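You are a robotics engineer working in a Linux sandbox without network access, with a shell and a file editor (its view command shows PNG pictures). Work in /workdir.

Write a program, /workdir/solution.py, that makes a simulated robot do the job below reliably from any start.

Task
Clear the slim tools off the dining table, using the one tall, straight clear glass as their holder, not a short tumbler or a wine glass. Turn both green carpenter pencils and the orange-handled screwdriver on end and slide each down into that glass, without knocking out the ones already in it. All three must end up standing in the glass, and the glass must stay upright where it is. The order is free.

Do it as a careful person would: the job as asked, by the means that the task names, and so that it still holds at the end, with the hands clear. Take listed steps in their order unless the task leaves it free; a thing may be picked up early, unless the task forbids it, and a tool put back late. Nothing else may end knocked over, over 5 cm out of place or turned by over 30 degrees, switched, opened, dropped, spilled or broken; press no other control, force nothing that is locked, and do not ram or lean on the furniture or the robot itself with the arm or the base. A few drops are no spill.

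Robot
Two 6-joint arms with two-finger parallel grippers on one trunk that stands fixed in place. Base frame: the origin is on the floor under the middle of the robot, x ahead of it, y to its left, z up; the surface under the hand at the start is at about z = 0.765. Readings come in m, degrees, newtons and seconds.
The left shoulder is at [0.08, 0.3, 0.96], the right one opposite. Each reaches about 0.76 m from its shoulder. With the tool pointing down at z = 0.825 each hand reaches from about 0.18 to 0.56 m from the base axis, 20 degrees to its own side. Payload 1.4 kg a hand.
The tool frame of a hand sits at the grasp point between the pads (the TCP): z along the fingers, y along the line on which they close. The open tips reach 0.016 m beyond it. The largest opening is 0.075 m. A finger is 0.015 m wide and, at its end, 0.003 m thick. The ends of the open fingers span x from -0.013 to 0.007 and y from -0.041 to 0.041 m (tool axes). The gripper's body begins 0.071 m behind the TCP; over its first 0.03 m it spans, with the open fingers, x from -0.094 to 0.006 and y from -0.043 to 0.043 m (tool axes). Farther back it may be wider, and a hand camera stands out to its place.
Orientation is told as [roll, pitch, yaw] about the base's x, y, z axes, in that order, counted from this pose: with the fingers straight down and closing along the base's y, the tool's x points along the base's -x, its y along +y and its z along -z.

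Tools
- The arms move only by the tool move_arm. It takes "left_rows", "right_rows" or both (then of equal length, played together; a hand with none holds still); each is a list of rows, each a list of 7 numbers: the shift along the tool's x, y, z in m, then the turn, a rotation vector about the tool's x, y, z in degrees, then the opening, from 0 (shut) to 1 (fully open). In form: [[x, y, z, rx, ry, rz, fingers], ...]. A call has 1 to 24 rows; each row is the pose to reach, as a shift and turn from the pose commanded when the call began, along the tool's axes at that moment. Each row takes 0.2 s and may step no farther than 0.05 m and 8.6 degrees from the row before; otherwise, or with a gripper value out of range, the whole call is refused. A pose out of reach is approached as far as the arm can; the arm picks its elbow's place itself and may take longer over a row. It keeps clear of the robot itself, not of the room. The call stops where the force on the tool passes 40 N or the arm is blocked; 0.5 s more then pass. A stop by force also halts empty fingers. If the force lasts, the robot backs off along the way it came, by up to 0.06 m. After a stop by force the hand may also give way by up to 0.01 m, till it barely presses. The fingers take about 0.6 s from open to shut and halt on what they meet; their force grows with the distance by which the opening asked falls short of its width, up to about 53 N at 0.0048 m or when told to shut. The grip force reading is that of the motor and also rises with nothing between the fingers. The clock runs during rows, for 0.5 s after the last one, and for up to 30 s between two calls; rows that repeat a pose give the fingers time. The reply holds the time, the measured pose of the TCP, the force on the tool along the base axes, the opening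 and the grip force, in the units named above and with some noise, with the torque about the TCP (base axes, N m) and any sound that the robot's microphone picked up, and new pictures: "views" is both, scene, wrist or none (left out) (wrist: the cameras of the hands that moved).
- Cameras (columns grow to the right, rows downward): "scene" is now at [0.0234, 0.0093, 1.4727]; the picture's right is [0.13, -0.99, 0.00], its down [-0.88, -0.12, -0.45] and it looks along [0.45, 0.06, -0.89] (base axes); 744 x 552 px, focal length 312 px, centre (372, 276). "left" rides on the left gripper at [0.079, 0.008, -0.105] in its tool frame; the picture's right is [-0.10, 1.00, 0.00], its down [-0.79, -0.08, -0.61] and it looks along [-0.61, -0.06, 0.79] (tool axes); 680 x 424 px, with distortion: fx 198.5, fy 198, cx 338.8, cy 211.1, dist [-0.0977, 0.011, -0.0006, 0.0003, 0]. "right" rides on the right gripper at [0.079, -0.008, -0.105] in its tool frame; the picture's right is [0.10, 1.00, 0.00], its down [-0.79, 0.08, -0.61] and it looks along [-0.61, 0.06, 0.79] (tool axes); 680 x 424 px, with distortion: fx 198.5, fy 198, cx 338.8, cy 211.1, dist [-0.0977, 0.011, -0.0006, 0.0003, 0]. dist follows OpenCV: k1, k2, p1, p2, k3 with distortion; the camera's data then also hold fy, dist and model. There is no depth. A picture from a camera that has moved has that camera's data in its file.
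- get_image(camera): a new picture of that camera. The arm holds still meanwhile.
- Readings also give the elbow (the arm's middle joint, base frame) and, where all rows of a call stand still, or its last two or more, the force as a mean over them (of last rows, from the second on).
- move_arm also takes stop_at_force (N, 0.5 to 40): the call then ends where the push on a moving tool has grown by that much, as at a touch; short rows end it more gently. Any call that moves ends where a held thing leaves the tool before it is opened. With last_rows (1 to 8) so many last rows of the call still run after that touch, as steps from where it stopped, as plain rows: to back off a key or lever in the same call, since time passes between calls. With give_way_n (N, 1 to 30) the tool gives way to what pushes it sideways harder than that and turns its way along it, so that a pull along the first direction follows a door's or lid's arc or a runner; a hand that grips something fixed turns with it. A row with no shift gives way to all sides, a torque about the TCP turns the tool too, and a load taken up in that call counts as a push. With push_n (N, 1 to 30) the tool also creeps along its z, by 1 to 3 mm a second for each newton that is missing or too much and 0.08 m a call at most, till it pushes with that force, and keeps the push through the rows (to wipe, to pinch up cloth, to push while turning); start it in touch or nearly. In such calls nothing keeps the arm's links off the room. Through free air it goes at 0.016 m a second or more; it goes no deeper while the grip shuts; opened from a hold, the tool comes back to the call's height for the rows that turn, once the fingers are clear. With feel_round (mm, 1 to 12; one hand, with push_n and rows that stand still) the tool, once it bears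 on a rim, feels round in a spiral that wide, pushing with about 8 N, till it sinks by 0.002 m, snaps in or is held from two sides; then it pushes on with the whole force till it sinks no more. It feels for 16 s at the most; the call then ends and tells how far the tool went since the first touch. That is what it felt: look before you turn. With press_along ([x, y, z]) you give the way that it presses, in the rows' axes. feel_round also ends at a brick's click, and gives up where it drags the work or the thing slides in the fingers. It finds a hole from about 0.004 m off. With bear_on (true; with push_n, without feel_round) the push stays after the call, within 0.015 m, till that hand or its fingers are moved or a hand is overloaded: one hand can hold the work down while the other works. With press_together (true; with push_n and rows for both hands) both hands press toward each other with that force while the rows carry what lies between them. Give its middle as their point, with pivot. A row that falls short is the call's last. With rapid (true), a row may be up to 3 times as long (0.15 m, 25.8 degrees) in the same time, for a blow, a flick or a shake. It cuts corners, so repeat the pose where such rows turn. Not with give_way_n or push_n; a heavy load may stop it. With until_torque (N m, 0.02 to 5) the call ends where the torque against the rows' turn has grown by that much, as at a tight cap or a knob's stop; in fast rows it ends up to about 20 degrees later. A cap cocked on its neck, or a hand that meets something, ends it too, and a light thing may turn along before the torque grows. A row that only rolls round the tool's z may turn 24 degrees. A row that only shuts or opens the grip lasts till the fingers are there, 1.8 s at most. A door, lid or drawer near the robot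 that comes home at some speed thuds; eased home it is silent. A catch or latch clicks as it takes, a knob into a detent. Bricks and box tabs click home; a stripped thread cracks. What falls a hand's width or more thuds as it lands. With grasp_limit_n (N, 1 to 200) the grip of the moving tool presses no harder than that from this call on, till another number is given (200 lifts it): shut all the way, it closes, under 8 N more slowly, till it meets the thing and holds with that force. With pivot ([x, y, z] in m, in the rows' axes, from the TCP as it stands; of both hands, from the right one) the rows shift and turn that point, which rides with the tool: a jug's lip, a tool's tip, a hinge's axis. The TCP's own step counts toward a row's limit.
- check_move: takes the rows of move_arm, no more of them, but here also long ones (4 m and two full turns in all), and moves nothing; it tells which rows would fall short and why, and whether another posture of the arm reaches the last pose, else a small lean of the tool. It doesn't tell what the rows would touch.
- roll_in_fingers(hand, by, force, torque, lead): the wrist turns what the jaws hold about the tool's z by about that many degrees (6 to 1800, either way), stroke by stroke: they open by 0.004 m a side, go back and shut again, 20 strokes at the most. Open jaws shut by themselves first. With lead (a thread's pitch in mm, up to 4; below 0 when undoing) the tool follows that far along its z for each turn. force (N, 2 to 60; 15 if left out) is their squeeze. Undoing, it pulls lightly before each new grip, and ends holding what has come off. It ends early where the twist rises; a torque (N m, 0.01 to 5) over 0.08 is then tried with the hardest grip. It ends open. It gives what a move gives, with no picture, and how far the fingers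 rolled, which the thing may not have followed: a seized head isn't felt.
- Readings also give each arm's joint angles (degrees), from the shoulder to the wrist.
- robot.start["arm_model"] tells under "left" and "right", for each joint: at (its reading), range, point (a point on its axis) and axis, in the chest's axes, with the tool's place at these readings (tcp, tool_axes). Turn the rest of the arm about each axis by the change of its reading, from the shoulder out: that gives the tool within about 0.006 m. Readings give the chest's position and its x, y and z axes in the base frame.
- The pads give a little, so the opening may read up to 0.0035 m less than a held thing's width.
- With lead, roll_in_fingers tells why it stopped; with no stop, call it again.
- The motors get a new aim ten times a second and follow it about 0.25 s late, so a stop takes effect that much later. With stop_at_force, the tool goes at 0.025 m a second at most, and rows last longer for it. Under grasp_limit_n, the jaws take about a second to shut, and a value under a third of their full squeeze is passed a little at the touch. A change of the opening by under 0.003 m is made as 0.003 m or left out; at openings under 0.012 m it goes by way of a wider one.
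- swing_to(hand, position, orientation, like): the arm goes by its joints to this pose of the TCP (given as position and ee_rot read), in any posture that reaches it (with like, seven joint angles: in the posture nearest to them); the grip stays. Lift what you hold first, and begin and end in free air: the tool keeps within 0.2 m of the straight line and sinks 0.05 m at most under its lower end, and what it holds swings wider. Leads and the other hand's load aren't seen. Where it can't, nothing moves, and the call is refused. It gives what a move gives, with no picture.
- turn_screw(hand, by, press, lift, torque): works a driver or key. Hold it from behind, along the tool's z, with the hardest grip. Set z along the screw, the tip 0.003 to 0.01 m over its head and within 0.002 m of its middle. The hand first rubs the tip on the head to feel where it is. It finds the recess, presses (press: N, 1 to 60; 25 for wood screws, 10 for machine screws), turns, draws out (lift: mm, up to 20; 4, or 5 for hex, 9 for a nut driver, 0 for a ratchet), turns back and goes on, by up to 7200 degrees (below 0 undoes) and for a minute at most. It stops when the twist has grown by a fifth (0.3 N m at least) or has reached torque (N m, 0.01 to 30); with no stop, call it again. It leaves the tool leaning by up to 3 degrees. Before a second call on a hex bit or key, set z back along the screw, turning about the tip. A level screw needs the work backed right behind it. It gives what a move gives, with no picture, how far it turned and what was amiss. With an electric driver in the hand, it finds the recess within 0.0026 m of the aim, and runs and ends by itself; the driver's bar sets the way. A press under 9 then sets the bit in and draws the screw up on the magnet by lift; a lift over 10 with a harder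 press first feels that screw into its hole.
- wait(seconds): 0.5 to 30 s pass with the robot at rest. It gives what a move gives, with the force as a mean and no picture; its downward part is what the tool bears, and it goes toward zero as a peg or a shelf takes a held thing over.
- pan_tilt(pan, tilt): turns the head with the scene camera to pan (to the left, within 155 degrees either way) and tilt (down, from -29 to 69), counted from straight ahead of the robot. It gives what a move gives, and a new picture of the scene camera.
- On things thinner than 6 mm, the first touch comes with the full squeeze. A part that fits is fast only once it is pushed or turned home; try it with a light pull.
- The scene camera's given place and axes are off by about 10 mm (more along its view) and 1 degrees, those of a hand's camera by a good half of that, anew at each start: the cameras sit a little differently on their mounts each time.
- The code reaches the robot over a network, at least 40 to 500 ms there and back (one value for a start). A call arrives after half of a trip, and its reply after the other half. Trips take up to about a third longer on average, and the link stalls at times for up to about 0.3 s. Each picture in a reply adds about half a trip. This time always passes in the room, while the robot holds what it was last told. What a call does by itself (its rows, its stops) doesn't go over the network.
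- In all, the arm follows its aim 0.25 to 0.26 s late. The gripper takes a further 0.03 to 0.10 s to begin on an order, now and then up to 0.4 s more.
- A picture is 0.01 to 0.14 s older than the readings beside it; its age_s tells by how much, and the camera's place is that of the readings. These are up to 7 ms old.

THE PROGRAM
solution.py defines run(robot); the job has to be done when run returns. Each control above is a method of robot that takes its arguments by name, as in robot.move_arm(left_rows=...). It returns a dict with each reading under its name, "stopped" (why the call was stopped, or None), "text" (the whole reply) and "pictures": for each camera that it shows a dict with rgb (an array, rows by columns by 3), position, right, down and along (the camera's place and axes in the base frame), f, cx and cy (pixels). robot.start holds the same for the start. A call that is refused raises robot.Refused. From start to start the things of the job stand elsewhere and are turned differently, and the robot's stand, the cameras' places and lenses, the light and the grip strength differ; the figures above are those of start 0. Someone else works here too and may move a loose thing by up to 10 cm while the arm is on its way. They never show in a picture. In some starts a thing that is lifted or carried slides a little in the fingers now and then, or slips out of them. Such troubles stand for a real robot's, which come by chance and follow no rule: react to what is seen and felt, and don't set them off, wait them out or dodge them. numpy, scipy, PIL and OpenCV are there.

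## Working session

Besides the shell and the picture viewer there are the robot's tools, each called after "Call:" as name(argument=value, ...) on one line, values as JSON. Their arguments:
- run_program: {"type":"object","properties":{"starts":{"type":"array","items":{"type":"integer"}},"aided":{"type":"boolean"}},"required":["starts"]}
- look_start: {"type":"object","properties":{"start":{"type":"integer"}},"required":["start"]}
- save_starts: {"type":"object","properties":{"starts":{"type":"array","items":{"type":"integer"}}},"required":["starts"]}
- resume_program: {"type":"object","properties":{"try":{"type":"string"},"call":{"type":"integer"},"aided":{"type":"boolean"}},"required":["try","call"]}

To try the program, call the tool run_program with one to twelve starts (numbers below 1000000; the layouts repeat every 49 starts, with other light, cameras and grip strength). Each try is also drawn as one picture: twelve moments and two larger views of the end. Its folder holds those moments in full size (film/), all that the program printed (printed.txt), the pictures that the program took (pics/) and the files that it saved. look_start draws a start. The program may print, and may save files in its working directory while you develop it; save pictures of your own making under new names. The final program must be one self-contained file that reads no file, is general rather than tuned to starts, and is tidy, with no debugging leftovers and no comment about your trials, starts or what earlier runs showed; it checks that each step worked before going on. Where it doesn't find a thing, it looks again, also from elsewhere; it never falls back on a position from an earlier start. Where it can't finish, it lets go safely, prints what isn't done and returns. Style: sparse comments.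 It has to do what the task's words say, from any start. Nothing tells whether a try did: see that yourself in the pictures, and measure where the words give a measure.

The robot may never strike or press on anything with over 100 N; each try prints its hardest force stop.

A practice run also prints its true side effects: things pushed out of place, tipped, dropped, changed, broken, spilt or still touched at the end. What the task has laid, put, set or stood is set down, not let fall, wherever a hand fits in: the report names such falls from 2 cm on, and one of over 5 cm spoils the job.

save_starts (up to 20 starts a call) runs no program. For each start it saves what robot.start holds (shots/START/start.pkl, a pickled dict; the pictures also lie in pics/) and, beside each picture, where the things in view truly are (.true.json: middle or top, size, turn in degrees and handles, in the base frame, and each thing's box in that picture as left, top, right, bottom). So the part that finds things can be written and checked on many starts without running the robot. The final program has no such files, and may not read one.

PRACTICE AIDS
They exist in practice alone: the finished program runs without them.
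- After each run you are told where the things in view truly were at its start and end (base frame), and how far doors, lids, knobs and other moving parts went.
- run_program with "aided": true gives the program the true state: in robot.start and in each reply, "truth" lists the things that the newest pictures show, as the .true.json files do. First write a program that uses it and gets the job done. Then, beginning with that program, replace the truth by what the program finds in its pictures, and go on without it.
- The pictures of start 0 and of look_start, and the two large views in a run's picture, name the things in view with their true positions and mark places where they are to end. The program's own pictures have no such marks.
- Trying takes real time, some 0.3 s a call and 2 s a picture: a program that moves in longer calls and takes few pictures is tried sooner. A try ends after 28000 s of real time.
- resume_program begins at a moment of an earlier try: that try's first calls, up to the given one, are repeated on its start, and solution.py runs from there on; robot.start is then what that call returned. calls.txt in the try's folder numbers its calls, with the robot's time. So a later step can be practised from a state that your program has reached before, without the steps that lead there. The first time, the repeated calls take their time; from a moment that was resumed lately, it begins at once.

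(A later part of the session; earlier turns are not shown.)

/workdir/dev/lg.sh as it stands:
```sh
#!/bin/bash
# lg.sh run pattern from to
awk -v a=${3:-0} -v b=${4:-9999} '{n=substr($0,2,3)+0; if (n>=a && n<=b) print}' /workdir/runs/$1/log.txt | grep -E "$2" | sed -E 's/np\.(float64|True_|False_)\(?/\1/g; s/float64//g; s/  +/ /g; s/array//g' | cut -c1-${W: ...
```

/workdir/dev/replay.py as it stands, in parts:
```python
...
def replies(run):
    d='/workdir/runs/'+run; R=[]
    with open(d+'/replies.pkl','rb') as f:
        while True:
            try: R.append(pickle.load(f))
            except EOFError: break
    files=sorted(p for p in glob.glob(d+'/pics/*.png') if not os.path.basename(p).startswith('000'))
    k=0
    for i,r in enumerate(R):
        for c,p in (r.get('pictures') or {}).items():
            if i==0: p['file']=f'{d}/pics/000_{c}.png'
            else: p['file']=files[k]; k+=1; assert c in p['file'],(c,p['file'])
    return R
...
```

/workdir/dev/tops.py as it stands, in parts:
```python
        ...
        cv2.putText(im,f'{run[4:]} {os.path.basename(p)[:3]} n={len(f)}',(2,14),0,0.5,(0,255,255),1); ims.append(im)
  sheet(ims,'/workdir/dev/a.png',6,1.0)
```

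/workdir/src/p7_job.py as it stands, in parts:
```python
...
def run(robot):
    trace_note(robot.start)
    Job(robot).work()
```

```bash
cd /workdir && W=200 dev/lg.sh 013_start11 "SETB|RELEASE|entry|PLAN|standing|   hold|heading" | cut -c1-190 | awk '!/ hold / || (++n % 1 == 0)' | head -120
```

```text
[ 9 29.0] PLAN pencil 2 Plan(cost=1.9242652128992601), hand='right', grip=Grip(at=0.017, side=1, tilt=20, lean=0, skew=0, cost=0.4), target=None)
[ 18 62.7] PLAN pencil 2 Plan(cost=2.1009263266314595), hand='right', grip=Grip(at=0.017, side=1, tilt=20, lean=0, skew=0, cost=0.4), target=None)
[ 27 82.8] hold [13.8 9.4 0. 20.2 0. ] mid err [ 4. 1. -0.] true tilt 1 yaw -18.0 mine tilt 1 yaw -17 [0.497, 0.224, 0.84] 0
[ 28 84.4] heading 60.0 1.2554
[ 32 92.3] hold [11.8 9.2 -1. 20.9 -0.1] mid err [ 2. 3. -7.] true tilt 92 yaw 24.0 mine tilt 90 yaw 31 [0.497, 0.224, 0.84] 0
[ 32 92.3] heading 60.0 0.7516
[ 32 92.3] entry [ 9. 15.] [4. 2.] 1.7458
[ 35 94.9] hold [12.9 8.5 -1.2 20.4 -0. ] mid err [ 1. 4. -7.] true tilt 97 yaw 59.0 mine tilt 85 yaw 72 [0.497, 0.224, 0.84] 0
[ 37 98.0] hold [12.9 8.5 -1.2 20.4 -0. ] mid err [-1. 4. -6.] true tilt 97 yaw 59.0 mine tilt 85 yaw 72 [0.497, 0.224, 0.84] 0
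[ 38 99.0] hold [12.9 8.5 -1.2 20.4 -0. ] mid err [ 0. 5. -7.] true tilt 97 yaw 58.0 mine tilt 85 yaw 70 [0.497, 0.224, 0.84] 0
[ 39 100.1] hold [12.9 8.5 -1.2 20.4 -0. ] mid err [ 0. 4. -6.] true tilt 97 yaw 60.0 mine tilt 84 yaw 72 [0.497, 0.224, 0.84] 0
[ 40 101.1] hold [12.9 8.5 -1.2 20.4 -0. ] mid err [-1. 4. -7.] true tilt 97 yaw 59.0 mine tilt 85 yaw 72 [0.497, 0.224, 0.84] 0
[ 41 102.2] hold [12.9 8.5 -1.2 20.4 -0. ] mid err [ 1. 4. -7.] true tilt 97 yaw 59.0 mine tilt 85 yaw 72 [0.497, 0.224, 0.84] 0
[ 43 102.2] hold [12. 8.4 -1.3 21.2 0. ] mid err [ 2. 4. -7.] true tilt 97 yaw 59.0 mine tilt 84 yaw 70 [0.497, 0.224, 0.84] 0
[ 44 103.8] hold [12. 8.4 -1.3 21.2 0. ] mid err [-0. 6. -8.] true tilt 97 yaw 57.0 mine tilt 84 yaw 68 [0.497, 0.224, 0.84] 0
[ 45 104.8] hold [12. 8.4 -1.3 21.2 0. ] mid err [-0. 5. -7.] true tilt 96 yaw 59.0 mine tilt 85 yaw 72 [0.497, 0.224, 0.84] 0
[ 46 105.8] hold [12. 8.4 -1.3 21.2 0. ] mid err [-1. 6. -7.] true tilt 96 yaw 59.0 mine tilt 85 yaw 73 [0.497, 0.224, 0.84] 0
[ 47 107.1] hold [12. 8.4 -1.3 21.2 0. ] mid err [ 0. 6. -8.] true tilt 97 yaw 58.0 mine tilt 84 yaw 69 [0.497, 0.224, 0.84] 0
[ 48 108.1] hold [12. 8.4 -1.3 21.2 0. ] mid err [-0. 6. -8.] true tilt 96 yaw 60.0 mine tilt 85 yaw 73 [0.497, 0.224, 0.84] 0
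[ 49 109.1] hold [12. 8.4 -1.3 21.2 0. ] mid err [ 0. 5. -7.] true tilt 97 yaw 58.0 mine tilt 84 yaw 70 [0.497, 0.224, 0.84] 0
[ 50 110.1] hold [12. 8.4 -1.3 21.2 0. ] mid err [-1. 5. -7.] true tilt 96 yaw 59.0 mine tilt 85 yaw 71 [0.497, 0.224, 0.84] 0
[ 50 110.1] RELEASE at 16.6143
[ 56 122.4] standing 0.8051 [24. 3.] [-12. -18.]
[ 61 136.5] PLAN pencil 1 Plan(cost=1.7745888031609245), hand='right', grip=Grip(at=0.017, side=1, tilt=20, lean=0, skew=0, cost=0.4), target=None)
[ 65 145.7] PLAN pencil 1 Plan(cost=1.7752061794370784), hand='right', grip=Grip(at=0.017, side=1, tilt=20, lean=0, skew=0, cost=0.4), target=None)
[ 73 156.6] hold [14.2 4.1 0. 20.1 0. ] mid err [ 3. 9. -0.] true tilt 0 yaw 84.0 mine tilt 0 yaw 86 [0.497, 0.224, 0.84] 0
[ 74 158.2] heading 52.5 1.5382
[ 78 167.2] hold [ 9.9 6.5 -0.6 22.9 0.2] mid err [ 1. 5. -7.] true tilt 92 yaw 48.0 mine tilt 87 yaw 63 [0.497, 0.224, 0.84] 0
[ 78 167.2] heading -180.0 inf
[ 78 167.2] SETBACK the pencil cannot be brought to the glass as it is held
[ 79 169.2] heading -180.0 inf
[ 79 169.2] SETBACK the pencil cannot be brought to the glass as it is held
[ 80 170.4] heading -180.0 inf
[ 80 170.4] SETBACK the pencil cannot be brought to the glass as it is held
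[ 85 180.5] hold [10.1 6.5 -0.6 20.8 0.4] mid err [ 7. -2. 3.] true tilt 2 yaw -47.0 mine tilt 2 yaw -45 [0.497, 0.224, 0.84] 0
[ 95 202.7] PLAN pencil 4 Plan(cost=1.7550894617026689), hand='right', grip=Grip(at=0.014, side=1, tilt=10, lean=0, skew=0, cost=1), target=None)
[ 99 214.9] PLAN pencil 4 Plan(cost=1.7545918419216024), hand='right', grip=Grip(at=0.014, side=1, tilt=10, lean=0, skew=0, cost=1), target=None)
[106 225.8] hold [11.5 9.4 0. 10.1 0. ] mid err [4. 4. 0.] true tilt 0 yaw -46.0 mine tilt 0 yaw -45 [0.497, 0.224, 0.84] 0
[107 227.4] heading 75.0 0.7359
[110 235.4] hold [10.8 7.5 -0.7 10.1 -0.1] mid err [-2. 8. -3.] true tilt 91 yaw 23.0 mine tilt 90 yaw 166 [0.497, 0.224, 0.84] 0
[110 235.4] heading 75.0 0.3362
[110 235.4] entry [ 3. -10.] [-1. 5.] 1.5276
[113 240.4] hold [ 9.5 6.3 -0.7 7.7 0. ] mid err [-1. 10. 0.] true tilt 84 yaw -77.0 mine tilt 81 yaw -90 [0.497, 0.224, 0.84] 0
[115 244.8] hold [ 9.5 6.3 -0.7 7.7 0. ] mid err [-1. 6. -5.] true tilt 90 yaw -19.0 mine tilt 84 yaw -53 [0.497, 0.224, 0.84] 0
[116 246.0] RELEASE at 179.7618
[117 247.6] SETBACK the pencil did not slide down
[118 248.8] heading 75.0 0.4883
[121 252.7] hold [10.4 7.2 -0.7 10.7 0.1] mid err [-1. 8. -3.] true tilt 92 yaw 59.0 mine tilt 88 yaw 86 [0.497, 0.224, 0.84] 0
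[121 252.7] heading 75.0 0.331
[121 252.7] entry [ 12. -12.] [5. 1.] 1.518
[124 257.9] hold [13.6 6.7 -0.8 9.7 -0.1] mid err [-1. 10. -4.] true tilt 87 yaw -47.0 mine tilt 83 yaw -64 [0.497, 0.224, 0.84] 0
[126 261.7] hold [13.6 6.7 -0.8 9.7 -0.1] mid err [-0. 7. 0.] true tilt 88 yaw -37.0 mine tilt 84 yaw -50 [0.497, 0.224, 0.84] 0
[127 262.7] RELEASE at 151.5918
[128 264.6] SETBACK the pencil did not slide down
[129 265.8] heading 75.0 0.6742
[132 269.4] hold [10.5 7.6 -0.9 10.8 -0. ] mid err [ 1. 8. -2.] true tilt 90 yaw 40.0 mine tilt 89 yaw 127 [0.497, 0.224, 0.84] 0
[132 269.4] heading 75.0 0.3232
[132 269.4] entry [ -4. -16.] [-4. -4.] 1.6991
[135 275.1] hold [10. 7. -0.9 8.9 0. ] mid err [ 0. 10. -2.] true tilt 85 yaw -86.0 mine tilt 83 yaw -98 [0.497, 0.224, 0.84] 0
[137 279.2] hold [10. 7. -0.9 8.9 0. ] mid err [-1. 7. -4.] true tilt 88 yaw -50.0 mine tilt 86 yaw -83 [0.497, 0.224, 0.84] 0
[138 280.3] RELEASE at 160.7493
[139 282.2] SETBACK the pencil did not slide down
[143 290.3] hold [ 9.1 7.5 -1. 11.8 0.1] mid err [ 4. 1. -0.] true tilt 2 yaw -114.0 mine tilt 3 yaw -113 [0.497, 0.224, 0.84] 0
[153 311.4] PLAN pencil 5 Plan(cost=0.6871517969310921), hand='left', grip=Grip(at=0.018, side=1, tilt=28, lean=0, skew=0, cost=0), target=None)
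[158 330.4] PLAN pencil 5 Plan(cost=0.7000634137460867), hand='left', grip=Grip(at=0.018, side=1, tilt=28, lean=0, skew=0, cost=0), target=None)
[162 342.0] PLAN pencil 5 Plan(cost=0.7010232177931012), hand='left', grip=Grip(at=0.018, side=1, tilt=28, lean=0, skew=0, cost=0), target=None)
[170 356.0] hold [14.5 5.3 0. 28.2 0. ] mid err [ 4. 6. -0.] true tilt 1 yaw -114.0 mine tilt 0 yaw -112 [0.497, 0.224, 0.84] 0
[171 357.7] heading -30.0 0.6996
[175 367.9] hold [ 7.4 8.1 0.8 29.4 -0.3] mid err [-4. 14. -8.] true tilt 91 yaw -14.0 mine tilt 89 yaw -75 [0.497, 0.224, 0.84] 0
[175 367.9] heading -37.5 0.0591
[175 367.9] entry [-4. 3.] [ 8. -6.] 0.2343
[178 371.6] hold [ 9.3 7.6 0.8 29. -0.2] mid err [-5. 15. -8.] true tilt 85 yaw 127.0 mine tilt 84 yaw 140 [0.497, 0.224, 0.84] 0
[180 374.9] hold [ 9.3 7.6 0.8 29. -0.2] mid err [-3. 18. -6.] true tilt 85 yaw 131.0 mine tilt 84 yaw 143 [0.497, 0.224, 0.84] 0
[181 376.2] hold [ 9.3 7.6 0.8 29. -0.2] mid err [-4. 18. -6.] true tilt 84 yaw 130.0 mine tilt 84 yaw 142 [0.497, 0.224, 0.84] 0
[182 377.4] hold [ 9.3 7.6 0.8 29. -0.2] mid err [-4. 17. -7.] true tilt 85 yaw 130.0 mine tilt 84 yaw 143 [0.497, 0.224, 0.84] 0
[183 378.7] hold [ 9.3 7.6 0.8 29. -0.2] mid err [-4. 17. -6.] true tilt 84 yaw 129.0 mine tilt 84 yaw 142 [0.497, 0.224, 0.84] 0
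[184 379.7] hold [ 9.3 7.6 0.8 29. -0.2] mid err [-4. 18. -6.] true tilt 85 yaw 131.0 mine tilt 84 yaw 143 [0.497, 0.224, 0.84] 0
[186 379.7] hold [ 8.2 8.3 0.6 29.1 -0.2] mid err [-3. 16. -7.] true tilt 85 yaw 131.0 mine tilt 84 yaw 143 [0.497, 0.224, 0.84] 0
[187 381.7] hold [ 8.2 8.3 0.6 29.1 -0.2] mid err [-4. 17. -9.] true tilt 85 yaw 128.0 mine tilt 84 yaw 142 [0.497, 0.224, 0.84] 0
[188 382.8] hold [ 8.2 8.3 0.6 29.1 -0.2] mid err [-3. 16. -8.] true tilt 84 yaw 129.0 mine tilt 84 yaw 142 [0.497, 0.224, 0.84] 0
[189 383.8] hold [ 8.2 8.3 0.6 29.1 -0.2] mid err [-3. 16. -8.] true tilt 85 yaw 122.0 mine tilt 84 yaw 137 [0.497, 0.224, 0.84] 0
[190 384.8] hold [ 8.2 8.3 0.6 29.1 -0.2] mid err [-4. 16. -8.] true tilt 85 yaw 122.0 mine tilt 84 yaw 138 [0.497, 0.224, 0.84] 0
[191 385.9] hold [ 8.2 8.3 0.6 29.1 -0.2] mid err [-4. 16. -8.] true tilt 84 yaw 139.0 mine tilt 83 yaw 150 [0.497, 0.224, 0.84] 0
[192 387.3] hold [ 8.2 8.3 0.6 29.1 -0.2] mid err [-3. 16. -8.] true tilt 85 yaw 129.0 mine tilt 84 yaw 142 [0.497, 0.224, 0.84] 0
[193 388.5] hold [ 8.2 8.3 0.6 29.1 -0.2] mid err [-4. 16. -8.] true tilt 84 yaw 130.0 mine tilt 84 yaw 143 [0.497, 0.224, 0.84] 0
[194 389.5] hold [ 8.2 8.3 0.6 29.1 -0.2] mid err [-4. 15. -8.] true tilt 84 yaw 129.0 mine tilt 84 yaw 142 [0.497, 0.224, 0.84] 0
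[194 389.5] RELEASE at 2.3219
[200 401.9] standing 12.2415 [-12. -9.] [-12. -21.]
[237 545.4] PLAN screwdriver 3 Plan(cost=4.025144116038356), hand='left', grip=Grip(at=0.05, side=1, tilt=5, lean=12, skew=0, cost=1.4666666666666668), target=None)
[246 563.1] hold [49.1 -2.5 0. 5.2 0. ] mid err [-9. 14. -0.] true tilt 1 yaw -178.0 mine tilt 0 yaw -179 [0.497, 0.224, 0.84] 0
[247 564.8] heading -45.0 0.5106
[250 572.8] hold [49.1 -3.4 -0.4 7.3 -1.5] mid err [-3. 11. 2.] true tilt 89 yaw -150.0 mine tilt 87 yaw -110 [0.497, 0.224, 0.84] 0
[250 572.8] heading -45.0 0.0698
[250 572.8] entry [7. 7.] [4. 4.] 0.5415
[253 575.4] hold [49.3 -3.8 -0. 7.2 -1.4] mid err [-2. 13. -1.] true tilt 89 yaw 76.0 mine tilt 88 yaw 35 [0.497, 0.224, 0.84] 0
[255 578.8] hold [49.3 -3.8 -0. 7.2 -1.4] mid err [-2. 15. -2.] true tilt 88 yaw 91.0 mine tilt 88 yaw 54 [0.497, 0.224, 0.84] 0
[256 580.0] hold [49.3 -3.8 -0. 7.2 -1.4] mid err [-2. 15. -1.] true tilt 89 yaw 77.0 mine tilt 88 yaw 39 [0.497, 0.224, 0.84] 0
[257 581.0] hold [49.3 -3.8 -0. 7.2 -1.4] mid err [-2. 16. -1.] true tilt 88 yaw 83.0 mine tilt 88 yaw 47 [0.497, 0.224, 0.84] 0
[258 582.3] hold [49.3 -3.8 -0. 7.2 -1.4] mid err [-3. 15. -2.] true tilt 89 yaw 79.0 mine tilt 88 yaw 42 [0.497, 0.224, 0.84] 0
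[259 583.5] hold [49.3 -3.8 -0. 7.2 -1.4] mid err [-2. 16. -2.] true tilt 88 yaw 86.0 mine tilt 88 yaw 49 [0.497, 0.224, 0.84] 0
[261 583.5] hold [49.6 -3.3 0.1 7.6 -1.4] mid err [-2. 15. -2.] true tilt 88 yaw 86.0 mine tilt 88 yaw 39 [0.497, 0.224, 0.84] 0
[262 585.6] hold [49.6 -3.3 0.1 7.6 -1.4] mid err [-2. 15. -2.] true tilt 88 yaw 87.0 mine tilt 88 yaw 47 [0.497, 0.224, 0.84] 0
[263 586.9] hold [49.6 -3.3 0.1 7.6 -1.4] mid err [-2. 15. -2.] true tilt 89 yaw 80.0 mine tilt 88 yaw 41 [0.497, 0.224, 0.84] 0
[264 587.9] hold [49.6 -3.3 0.1 7.6 -1.4] mid err [-2. 15. -2.] true tilt 88 yaw 84.0 mine tilt 88 yaw 45 [0.497, 0.224, 0.84] 0
[265 589.3] hold [49.6 -3.3 0.1 7.6 -1.4] mid err [-3. 14. -2.] true tilt 88 yaw 86.0 mine tilt 88 yaw 50 [0.497, 0.224, 0.84] 0
[266 590.5] hold [49.6 -3.3 0.1 7.6 -1.4] mid err [-3. 14. -3.] true tilt 88 yaw 88.0 mine tilt 88 yaw 45 [0.497, 0.224, 0.84] 0
[267 591.7] hold [49.6 -3.3 0.1 7.6 -1.4] mid err [-3. 14. -3.] true tilt 89 yaw 77.0 mine tilt 87 yaw 43 [0.497, 0.224, 0.84] 0
[268 593.0] hold [49.6 -3.3 0.1 7.6 -1.4] mid err [-3. 14. -3.] true tilt 88 yaw 85.0 mine tilt 88 yaw 43 [0.497, 0.224, 0.84] 0
[269 594.2] hold [49.6 -3.3 0.1 7.6 -1.4] mid err [-4. 14. -4.] true tilt 88 yaw 83.0 mine tilt 88 yaw 50 [0.497, 0.224, 0.84] 0
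[270 595.2] hold [49.6 -3.3 0.1 7.6 -1.4] mid err [-4. 14. -4.] true tilt 89 yaw 72.0 mine tilt 87 yaw 36 [0.497, 0.224, 0.84] 0
[270 595.2] RELEASE at -3.5952
```

```bash
cd /workdir && W=210 dev/lg.sh 013_start11 "move|down|look both" 108 118;  W=210 dev/lg.sh 013_start11 "move|down" 44 52; cat >> dev/replay.py <<'E'
def crop(run,calls,out='/workdir/dev/a.png',k=3,box=None,cols=3):
    R=replies(run); ims=[]
    for c in calls:
        for cam,p in R[c-1]['pictures'].items():
            im=cv2.imread(p['file']); x0,y0,x1,y1=box or (0,0,im.shape[1],im.shape[0])
            im=cv2.resize(im[y0:y1,x0:x1],None,fx=k,fy=k,interpolation=cv2.INTER_CUBIC); cv2.putText(im,f'{run[4:]} {c}',(2,14),0,0.5,(0,0,255),1); ims.append(im)
    return ims
def save(ims,cols=3,out='/workdir/dev/a.png'):
    h=max(i.shape[0] for i in ims); w=max(i.shape[1] for i in ims)
    ims=[np.pad(i,((0,h-i.shape[0]),(0,w-i.shape[1]),(0,0))) for i in ims]
    while len(ims)%cols: ims.append(ims[0]*0)
    cv2.imwrite(out,np.vstack([np.hstack(ims[i:i+cols]) for i in range(0,len(ims),cols)]))
E
python3 -c "
import sys; sys.path.insert(0,'dev')
from replay import *
save(crop('013_start11',[56,200],box=(270,120,410,260),k=3),2)"
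```

```text
[108 233.8] move r [0.486 0.146 1.067] lag [-3.7 -1.3 -0.5] q [ 38. 33. -16. -2. 34. -5.] w 0.012 F [-8.1, -5.2, -3.3] 
[110 235.4] look both (True, True) | screwdriver 3: [1. 6.] 2d | glass [-2. 9.]
[111 240.4] move r [0.497 0.225 1.059] lag [ 1.2 -2. -6.9] q [ 45. 61. -69. 30. 26. -9.] w 0.012 F [5.6, 3.8, 1.3] 
[113 240.4] look both (True, True) | screwdriver 3: [1. 7.] 2d | glass [-2. 9.]
[114 243.6] move r [0.494 0.223 1.041] lag [ 0.2 -2.2 -28.1] q [ 44. 51. -44. 12. 27. -8.] w 0.012 F [-4.5, -3.6, -4.7] 
[115 244.8] move r [0.499 0.226 1.062] lag [-2.4 -1.4 0.5] q [ 44. 52. -47. 11. 27. -9.] w 0.012 F [-3.6, -2.2, -0.4] 
[115 244.8] down 0.917 20.0821
[116 246.0] move r [0.501 0.229 1.081] lag [-0.9 0.4 -0.9] q [ 44. 52. -50. 11. 27. -9.] w 0.012 F [8.0, 8.1, 4.2] 
[117 247.6] move r [0.497 0.227 1.092] lag [ 2.1 -3.2 4.9] q [ 45. 55. -60. 20. 26. -8.] w 0.012 F [-0.9, -2.6, 0.0] 
[117 247.6] SETBACK the pencil did not slide down
[118 248.8] move r [0.497 0.227 1.092] lag [ 2.1 -3.2 4.9] q [ 45. 55. -60. 20. 26. -8.] w 0.012 F [-0.7, -2.8, -0.6] 
[ 44 103.8] move r [0.499 0.204 0.982] lag [-0.2 -2.5 8.9] q [ 46. 46. -21. -6. 12. -1.] w 0.012 F [0.5, -0.4, 1.4] 
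[ 44 103.8] down 0.857 1.2158
[ 45 104.8] move r [0.5 0.204 0.965] lag [ 2.1 -3.6 5.1] q [ 46. 47. -20. -8. 12. -1.] w 0.012 F [1.0, 0.2, 1.8] 
[ 45 104.8] down 0.845 -3.7138
[ 46 105.8] move r [0.5 0.206 0.961] lag [ 1.7 -2.6 9.2] q [ 46. 47. -20. -9. 12. -0.] w 0.012 F [0.5, -0.1, 0.7] 
[ 46 105.8] down 0.833 3.9423
[ 47 107.1] move r [0.5 0.208 0.945] lag [ 1.6 -1.3 9.8] q [ 46. 49. -18. -13. 12. -0.] w 0.012 F [1.3, 0.3, 2.6] 
[ 47 107.1] down 0.821 0.6125
[ 48 108.1] move r [0.499 0.208 0.93 ] lag [ 0.5 -0.8 7.2] q [ 46. 50. -17. -14. 12. -0.] w 0.012 F [0.2, 0.4, 1.4] 
[ 48 108.1] down 0.809 -2.4739
[ 49 109.1] move r [0.502 0.21 0.921] lag [1. 0.5 7.4] q [ 46. 51. -17. -16. 12. -0.] w 0.012 F [-1.6, -1.0, -0.6] 
[ 49 109.1] down 0.797 0.0514
[ 50 110.1] move r [0.5 0.209 0.917] lag [ 2. -0.6 9.5] q [ 46. 51. -16. -16. 12. -0.] w 0.012 F [0.2, 0.5, 2.5] 
[ 50 110.1] down 0.7914 2.2231
[ 51 111.5] move r [0.5 0.209 0.916] lag [ 1.7 -0.5 8.4] q [ 46. 52. -16. -16. 12. -0.] w 0.0228 F [-1.8, -3.0, 1.9] 
[ 52 113.0] move r [0.5 0.209 0.941] lag [ 0.4 -2.9 -12.4] q [ 46. 49. -19. -12. 12. -1.] w 0.0228 F [0.7, -0.5, -2.3] 
```

View /workdir/dev/a.png

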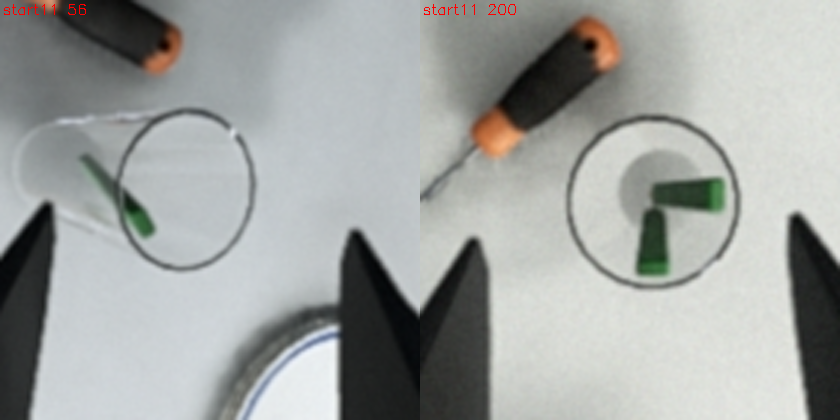

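```bash
cd /workdir && for r in 013_start18 013_start20 013_start21; do echo == $r; for c in $(grep "not in line" runs/$r/log.txt | cut -c2-4); do W=200 dev/lg.sh $r "SETB|entry|held|fit|   hold|blade|look both|move" $((c-3)) $c | tail -14; echo; done; done
```

```text
== 013_start18
[169 354.8] entry [ -2. -17.] [-6. -8.] 2.1059
[170 358.4] move l [ 0.525 -0.157 1.117] lag [-1. 3.3 -8.1] q [-38. 36. -14. -27. -29. 3.] w 0.032 F [-4.8, 3.6, -2.8] 
[172 358.4] blade left 0.1027 22 False
[172 358.4] blade left 0.0652 60 False
[172 358.4] blade scene 0.0867 67 True
[172 358.4] blade scene 0.0806 129 False
[172 358.4] held scene [ True False] [[-3.0, 5.0, 98.0], [-6.0, -13.0, 53.0]]
[172 358.4] blade scene 0.2607 62 True
[172 358.4] held scene [ True True] [[-4.0, -10.0, 22.0], [-6.0, -14.0, 43.0]]
[172 358.4] fit line []
[172 358.4] fit line [14.8), 17.8)]
[172 358.4] hold [47.5 -3. -0.2 -1.1 -1.7] mid err [ 2. 5. -26.] true tilt 98 yaw -49.0 mine tilt 86 yaw -68 [0.534, -0.174, 0.84] 0
[172 358.4] look both (True, False) | glass [0. 1.]
[172 358.4] SETBACK the screwdriver is not in line with the glass

== 013_start20
[ 82 179.7] move r [ 0.491 -0.083 1.001] lag [-0.7 -0.5 0.8] q [ 22. 13. 8. 19. 17. -17.] w 0.012 F [4.3, 1.9, 2.0] 
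[ 82 179.7] hold [ 114.5 -7.8 -0.8 -150.2 0. ] mid err [ 1. -2. 3.] true tilt 82 yaw 63.0 mine tilt 82 yaw 61 [0.486, -0.085, 0.84] 0
[ 83 181.0] move r [ 0.489 -0.083 0.984] lag [-1.4 -0.7 4.3] q [ 23. 13. 12. 16. 16. -17.] w 0.012 F [-1.1, -0.3, 0.4] 
[ 83 181.0] hold [ 114.5 -7.8 -0.8 -150.2 0. ] mid err [-0. 0. 2.] true tilt 82 yaw 64.0 mine tilt 81 yaw 62 [0.486, -0.085, 0.84] 0
[ 85 181.0] fit line []
[ 85 181.0] fit line []
[ 85 181.0] hold [ 114.5 -7.8 -0.8 -150.2 0. ] mid err [-0. 0. 2.] true tilt 82 yaw 64.0 mine tilt 81 yaw 62 [0.486, -0.085, 0.84] 0
[ 85 181.0] look both (True, False) | screwdriver 3: [-1. -0.] 0d | glass [-0. 1.]
[ 85 181.0] SETBACK the pencil is not in line with the glass

[ 98 199.9] move r [ 0.481 -0.082 1.004] lag [-2.7 0.3 6.5] q [ 21. 12. 9. 20. 24. -23.] w 0.012 F [-0.5, 0.6, 2.2] 
[ 98 199.9] hold [ 117.1 -8.4 -0.8 -150.8 -0.1] mid err [ 0. -1. -0.] true tilt 84 yaw 75.0 mine tilt 83 yaw 70 [0.486, -0.085, 0.84] 0
[ 99 201.2] move r [ 0.482 -0.083 0.988] lag [-0.9 1. 5. ] q [ 21. 12. 12. 17. 24. -23.] w 0.012 F [-0.3, 0.4, 2.0] 
[ 99 201.2] hold [ 117.1 -8.4 -0.8 -150.8 -0.1] mid err [ 1. -1. -0.] true tilt 84 yaw 74.0 mine tilt 82 yaw 70 [0.486, -0.085, 0.84] 0
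[101 201.2] fit line []
[101 201.2] fit line []
[101 201.2] hold [ 117.1 -8.4 -0.8 -150.8 -0.1] mid err [ 1. -1. -0.] true tilt 84 yaw 74.0 mine tilt 82 yaw 70 [0.486, -0.085, 0.84] 0
[101 201.2] look both (True, False) | screwdriver 3: [-1. -0.] 0d | glass [-0. 1.]
[101 201.2] SETBACK the pencil is not in line with the glass

[114 219.8] move r [ 0.486 -0.094 0.999] lag [-2. 1.4 1.3] q [ 18. 12. 9. 20. 29. -22.] w 0.012 F [0.9, 0.9, 2.1] 
[114 219.8] hold [ 117.1 -7.9 -0.7 -150. -0.2] mid err [-0. -1. 1.] true tilt 85 yaw 38.0 mine tilt 84 yaw 35 [0.486, -0.085, 0.84] 0
[115 220.9] move r [ 0.485 -0.095 0.988] lag [-2.9 2.1 -1.7] q [ 18. 12. 12. 17. 29. -22.] w 0.012 F [0.2, 1.4, 1.3] 
[115 220.9] hold [ 117.1 -7.9 -0.7 -150. -0.2] mid err [ 1. -2. 0.] true tilt 85 yaw 42.0 mine tilt 85 yaw 40 [0.486, -0.085, 0.84] 0
[117 220.9] fit line []
[117 220.9] fit line []
[117 220.9] hold [ 117. -7.8 -0.7 -150. -0.2] mid err [ 0. -2. 1.] true tilt 85 yaw 42.0 mine tilt 85 yaw 40 [0.486, -0.085, 0.84] 0
[117 220.9] look both (True, False) | screwdriver 3: [-1. -0.] 0d | glass [0. 1.]
[117 220.9] SETBACK the pencil is not in line with the glass

== 013_start21
[ 87 163.5] move r [0.399 0.09 1.003] lag [ 0. -0.5 -2.6] q [42. 18. 4. 12. 25. -6.] w 0.012 F [3.2, 2.6, 0.4] 
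[ 87 163.5] hold [ 117.4 -5.9 0. -151.6 -0.1] mid err [-6. 7. 2.] true tilt 86 yaw 11.0 mine tilt 82 yaw 7 [0.39, 0.091, 0.84] 0
[ 88 164.7] move r [0.399 0.088 0.991] lag [ 0.5 -2. 4.1] q [42. 19. 7. 10. 24. -5.] w 0.012 F [2.2, 0.6, 1.5] 
[ 88 164.7] hold [ 117.4 -5.9 0. -151.6 -0.1] mid err [-5. 6. 1.] true tilt 86 yaw 10.0 mine tilt 82 yaw 7 [0.39, 0.091, 0.84] 0
[ 90 164.7] fit line []
[ 90 164.7] fit line []
[ 90 164.7] hold [ 117.5 -6. 0. -151.6 -0.1] mid err [-5. 6. 0.] true tilt 86 yaw 10.0 mine tilt 82 yaw 6 [0.39, 0.091, 0.84] 0
[ 90 164.7] look both (True, False) | screwdriver 3: [-5. 4.] 2d | glass [-5. 7.]
[ 90 164.7] SETBACK the pencil is not in line with the glass
```

```bash
cd /workdir && W=200 dev/lg.sh 013_start18 "SETB|entry|held|fit|   hold|blade|look both|down|RELE" 158 222 | grep -v "^\[\(18[0-9]\|20[0-9]\|21[0-9]\).*hold"; python3 -c "
import sys; sys.path.insert(0,'dev')
from replay import *
save(crop('013_start18',[168,169,171,172],k=1),2)"
```

```text
[165 347.4] hold [47.5 -7.4 0. 4.7 0. ] mid err [-2. -1. 1.] true tilt 6 yaw 111.0 mine tilt 0 yaw 109 [0.534, -0.174, 0.84] 0
[169 354.8] blade left 0.1121 28 False
[169 354.8] held left [ True False] [[0.0, -0.0, 4.0], [-6.0, -2.0, 59.0]]
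[169 354.8] blade left 0.067 99 False
[169 354.8] held left [ True False] [[8.0, -0.0, 81.0], [-4.0, -2.0, 65.0]]
[169 354.8] blade scene 0.076 125 False
[169 354.8] blade scene 0.0616 62 False
[169 354.8] held scene [ True False] [[-0.0, -12.0, 100.0], [1.0, -8.0, 120.0]]
[169 354.8] blade scene 0.3 87 False
[169 354.8] held scene [ True False] [[-3.0, -15.0, 18.0], [-4.0, -18.0, 13.0]]
[169 354.8] fit line [6.5), 3.8)]
[169 354.8] fit line [8.0), 20.6)]
[169 354.8] fit marks 79.6
[169 354.8] fit marks 91.2
[169 354.8] hold [47.5 -3. -0.2 -1.1 -1.7] mid err [ -0. 8. -20.] true tilt 89 yaw 117.0 mine tilt 82 yaw 137 [0.534, -0.174, 0.84] 0
[169 354.8] look both (True, True) | glass [0. 1.]
[169 354.8] entry [ -2. -17.] [-6. -8.] 2.1059
[172 358.4] blade left 0.1027 22 False
[172 358.4] blade left 0.0652 60 False
[172 358.4] blade scene 0.0867 67 True
[172 358.4] blade scene 0.0806 129 False
[172 358.4] held scene [ True False] [[-3.0, 5.0, 98.0], [-6.0, -13.0, 53.0]]
[172 358.4] blade scene 0.2607 62 True
[172 358.4] held scene [ True True] [[-4.0, -10.0, 22.0], [-6.0, -14.0, 43.0]]
[172 358.4] fit line []
[172 358.4] fit line [14.8), 17.8)]
[172 358.4] hold [47.5 -3. -0.2 -1.1 -1.7] mid err [ 2. 5. -26.] true tilt 98 yaw -49.0 mine tilt 86 yaw -68 [0.534, -0.174, 0.84] 0
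[172 358.4] look both (True, False) | glass [0. 1.]
[172 358.4] SETBACK the screwdriver is not in line with the glass
[176 363.6] blade left 0.0916 27 False
[176 363.6] held left [ True False] [[2.0, 0.0, 3.0], [-4.0, -0.0, 58.0]]
[176 363.6] blade left 0.1217 57 True
[176 363.6] blade scene 0.0847 55 False
[176 363.6] blade scene 0.0704 129 True
[176 363.6] held scene [ True True] [[-2.0, -1.0, 96.0], [-4.0, -14.0, 50.0]]
[176 363.6] blade scene 0.2653 63 True
[176 363.6] held scene [ True False] [[-3.0, -11.0, 18.0], [-5.0, -17.0, 38.0]]
[176 363.6] fit line [4.2)]
[176 363.6] fit line [12.5), 18.1)]
[176 363.6] fit marks 0.2
[176 363.6] fit marks 127.0
[176 363.6] hold [51.8 -0.3 -0.5 3. -3.5] mid err [ 3. -1. -16.] true tilt 94 yaw -35.0 mine tilt 85 yaw -83 [0.534, -0.174, 0.84] 0
[176 363.6] look both (True, True) | glass [0. 2.]
[176 363.6] entry [ -2. -17.] [-6. -8.] 2.1059
[179 366.9] blade left 0.1208 31 False
[179 366.9] held left [ True False] [[3.0, 0.0, 1.0], [-2.0, 3.0, 52.0]]
[179 366.9] blade left 0.0616 79 False
[179 366.9] held left [ True False] [[-0.0, 6.0, 85.0], [-12.0, 4.0, 89.0]]
[179 366.9] blade left 0.1424 61 True
[179 366.9] blade scene 0.0967 58 False
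[179 366.9] blade scene 0.0702 82 False
[179 366.9] held scene [ True False] [[-2.0, 5.0, 91.0], [-2.0, 7.0, 91.0]]
[179 366.9] blade scene 0.2703 64 True
[179 366.9] held scene [ True True] [[-2.0, -4.0, 13.0], [-1.0, -0.0, 31.0]]
[179 366.9] fit line [3.8), 26.5)]
[179 366.9] fit line [0.2), 4.2)]
[179 366.9] fit marks 0.0
[179 366.9] fit marks 140.0
[179 366.9] hold [52.2 0.5 0.1 1.8 -3.8] mid err [ 3. -1. -19.] true tilt 93 yaw -25.0 mine tilt 87 yaw -78 [0.534, -0.174, 0.84] 0
[179 366.9] look both (True, True) | glass [0. 2.]
[181 370.6] down 0.917 0.4317
[182 371.7] down 0.905 -0.8306
[183 372.8] down 0.893 1.8933
[184 373.8] down 0.881 -1.8474
[185 374.9] down 0.869 -4.2903
[187 374.9] blade left 0.1151 29 False
[187 374.9] held left [ True False] [[2.0, 0.0, 1.0], [-1.0, 3.0, 54.0]]
[187 374.9] blade left 0.1144 64 True
[187 374.9] blade scene 0.0867 60 False
[187 374.9] blade scene 0.114 72 False
[187 374.9] held scene [ True False] [[-2.0, 5.0, 90.0], [12.0, 57.0, 110.0]]
[187 374.9] blade scene 0.2313 56 True
[187 374.9] held scene [ True False] [[-2.0, -4.0, 14.0], [-3.0, -3.0, 40.0]]
[187 374.9] fit line [3.0)]
[187 374.9] fit line [348.1), 4.5)]
[187 374.9] fit marks 0.1
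[187 374.9] fit marks 1.2
[187 374.9] look both (True, True) | glass [0. 1.]
[188 377.2] down 0.857 5.8308
[189 378.3] RELEASE at 84.9787
[190 380.6] SETBACK the screwdriver did not slide down
[194 384.5] blade left 0.1465 33 False
[194 384.5] held left [ True False] [[2.0, 0.0, -1.0], [-1.0, -0.0, 48.0]]
[194 384.5] blade left 0.0568 73 False
[194 384.5] blade left 0.1121 48 False
[194 384.5] blade scene 0.0892 54 False
[194 384.5] blade scene 0.0628 129 False
[194 384.5] held scene [ True False] [[-1.0, -3.0, 78.0], [-0.0, -1.0, 31.0]]
[194 384.5] blade scene 0.2734 66 True
[194 384.5] held scene [ True True] [[-1.0, -4.0, -2.0], [0.0, 1.0, 14.0]]
[194 384.5] fit line [2.4)]
[194 384.5] fit line [0.9), 2.9)]
[194 384.5] fit marks 0.0
[194 384.5] fit marks 106.2
[194 384.5] hold [53.4 4.3 0.7 3.1 -4.7] mid err [ 6. -4. -10.] true tilt 88 yaw 22.0 mine tilt 89 yaw 128 [0.534, -0.174, 0.84] 0
[194 384.5] look both (True, True) | glass [0. 1.]
[194 384.5] entry [-13. 10.] [-10. 1.] 2.5926
[197 388.7] blade left 0.1313 33 False
[197 388.7] held left [ True False] [[1.0, 0.0, 1.0], [1.0, -3.0, 49.0]]
[197 388.7] blade left 0.0557 88 False
[197 388.7] held left [ True False] [[1.0, -6.0, 87.0], [-28.0, -10.0, 86.0]]
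[197 388.7] blade left 0.0741 79 False
[197 388.7] blade left 0.0784 48 False
[197 388.7] blade left 0.1544 46 True
[197 388.7] blade scene 0.0723 59 False
[197 388.7] blade scene 0.0877 129 False
[197 388.7] held scene [ True False] [[2.0, -5.0, 85.0], [3.0, 3.0, 39.0]]
[197 388.7] blade scene 0.2743 66 True
[197 388.7] held scene [ True False] [[0.0, -1.0, 6.0], [2.0, 3.0, 22.0]]
[197 388.7] fit line [0.9), 127.0)]
[197 388.7] fit line [2.7), 1.1)]
[197 388.7] fit marks 0.0
[197 388.7] fit marks 0.8
[197 388.7] hold [54.8 5.2 0.9 0.8 -4.7] mid err [ 4. -6. -13.] true tilt 86 yaw 39.0 mine tilt 84 yaw 109 [0.534, -0.174, 0.84] 0
[197 388.7] look both (True, True) | glass [0. 1.]
[199 393.0] down 0.917 -0.5331
[199 393.0] hold [54.8 5.2 0.9 0.8 -4.7] mid err [ 5. -4. -13.] true tilt 87 yaw 25.0 mine tilt 86 yaw 109 [0.534, -0.174, 0.84] 0
[200 394.0] down 0.905 -1.6232
[201 395.3] down 0.893 1.8601
[202 396.4] down 0.881 -3.6946
[203 397.4] down 0.869 1.6864
[205 397.4] blade left 0.0574 12 False
[205 397.4] blade left 0.1379 34 False
[205 397.4] held left [ True False] [[1.0, 0.0, -1.0], [-1.0, -4.0, 47.0]]
[205 397.4] blade left 0.0606 72 False
[205 397.4] held left [ True False] [[0.0, -7.0, 89.0], [-21.0, -11.0, 102.0]]
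[205 397.4] blade left 0.1254 55 True
[205 397.4] blade scene 0.0785 61 False
[205 397.4] blade scene 0.0953 94 False
[205 397.4] held scene [ True False] [[2.0, -5.0, 78.0], [2.0, -3.0, 66.0]]
[205 397.4] blade scene 0.1322 36 False
[205 397.4] held scene [ True False] [[-1.0, -4.0, 1.0], [1.0, -4.0, 47.0]]
[205 397.4] fit line [3.3), 111.2)]
[205 397.4] fit line [0.6), 4.0)]
[205 397.4] fit marks 0.0
[205 397.4] fit marks 143.4
[205 397.4] look both (True, True) | glass [0. 1.]
[206 400.0] down 0.857 0.2363
[207 401.1] down 0.845 0.5297
[208 402.2] down 0.833 0.908
[209 403.2] down 0.821 -0.2405
[210 404.3] down 0.809 -0.8046
[211 405.4] down 0.797 -0.9242
[212 406.4] down 0.785 0.9275
[213 407.5] down 0.777 0.9981
[213 407.5] RELEASE at 0.9847
```

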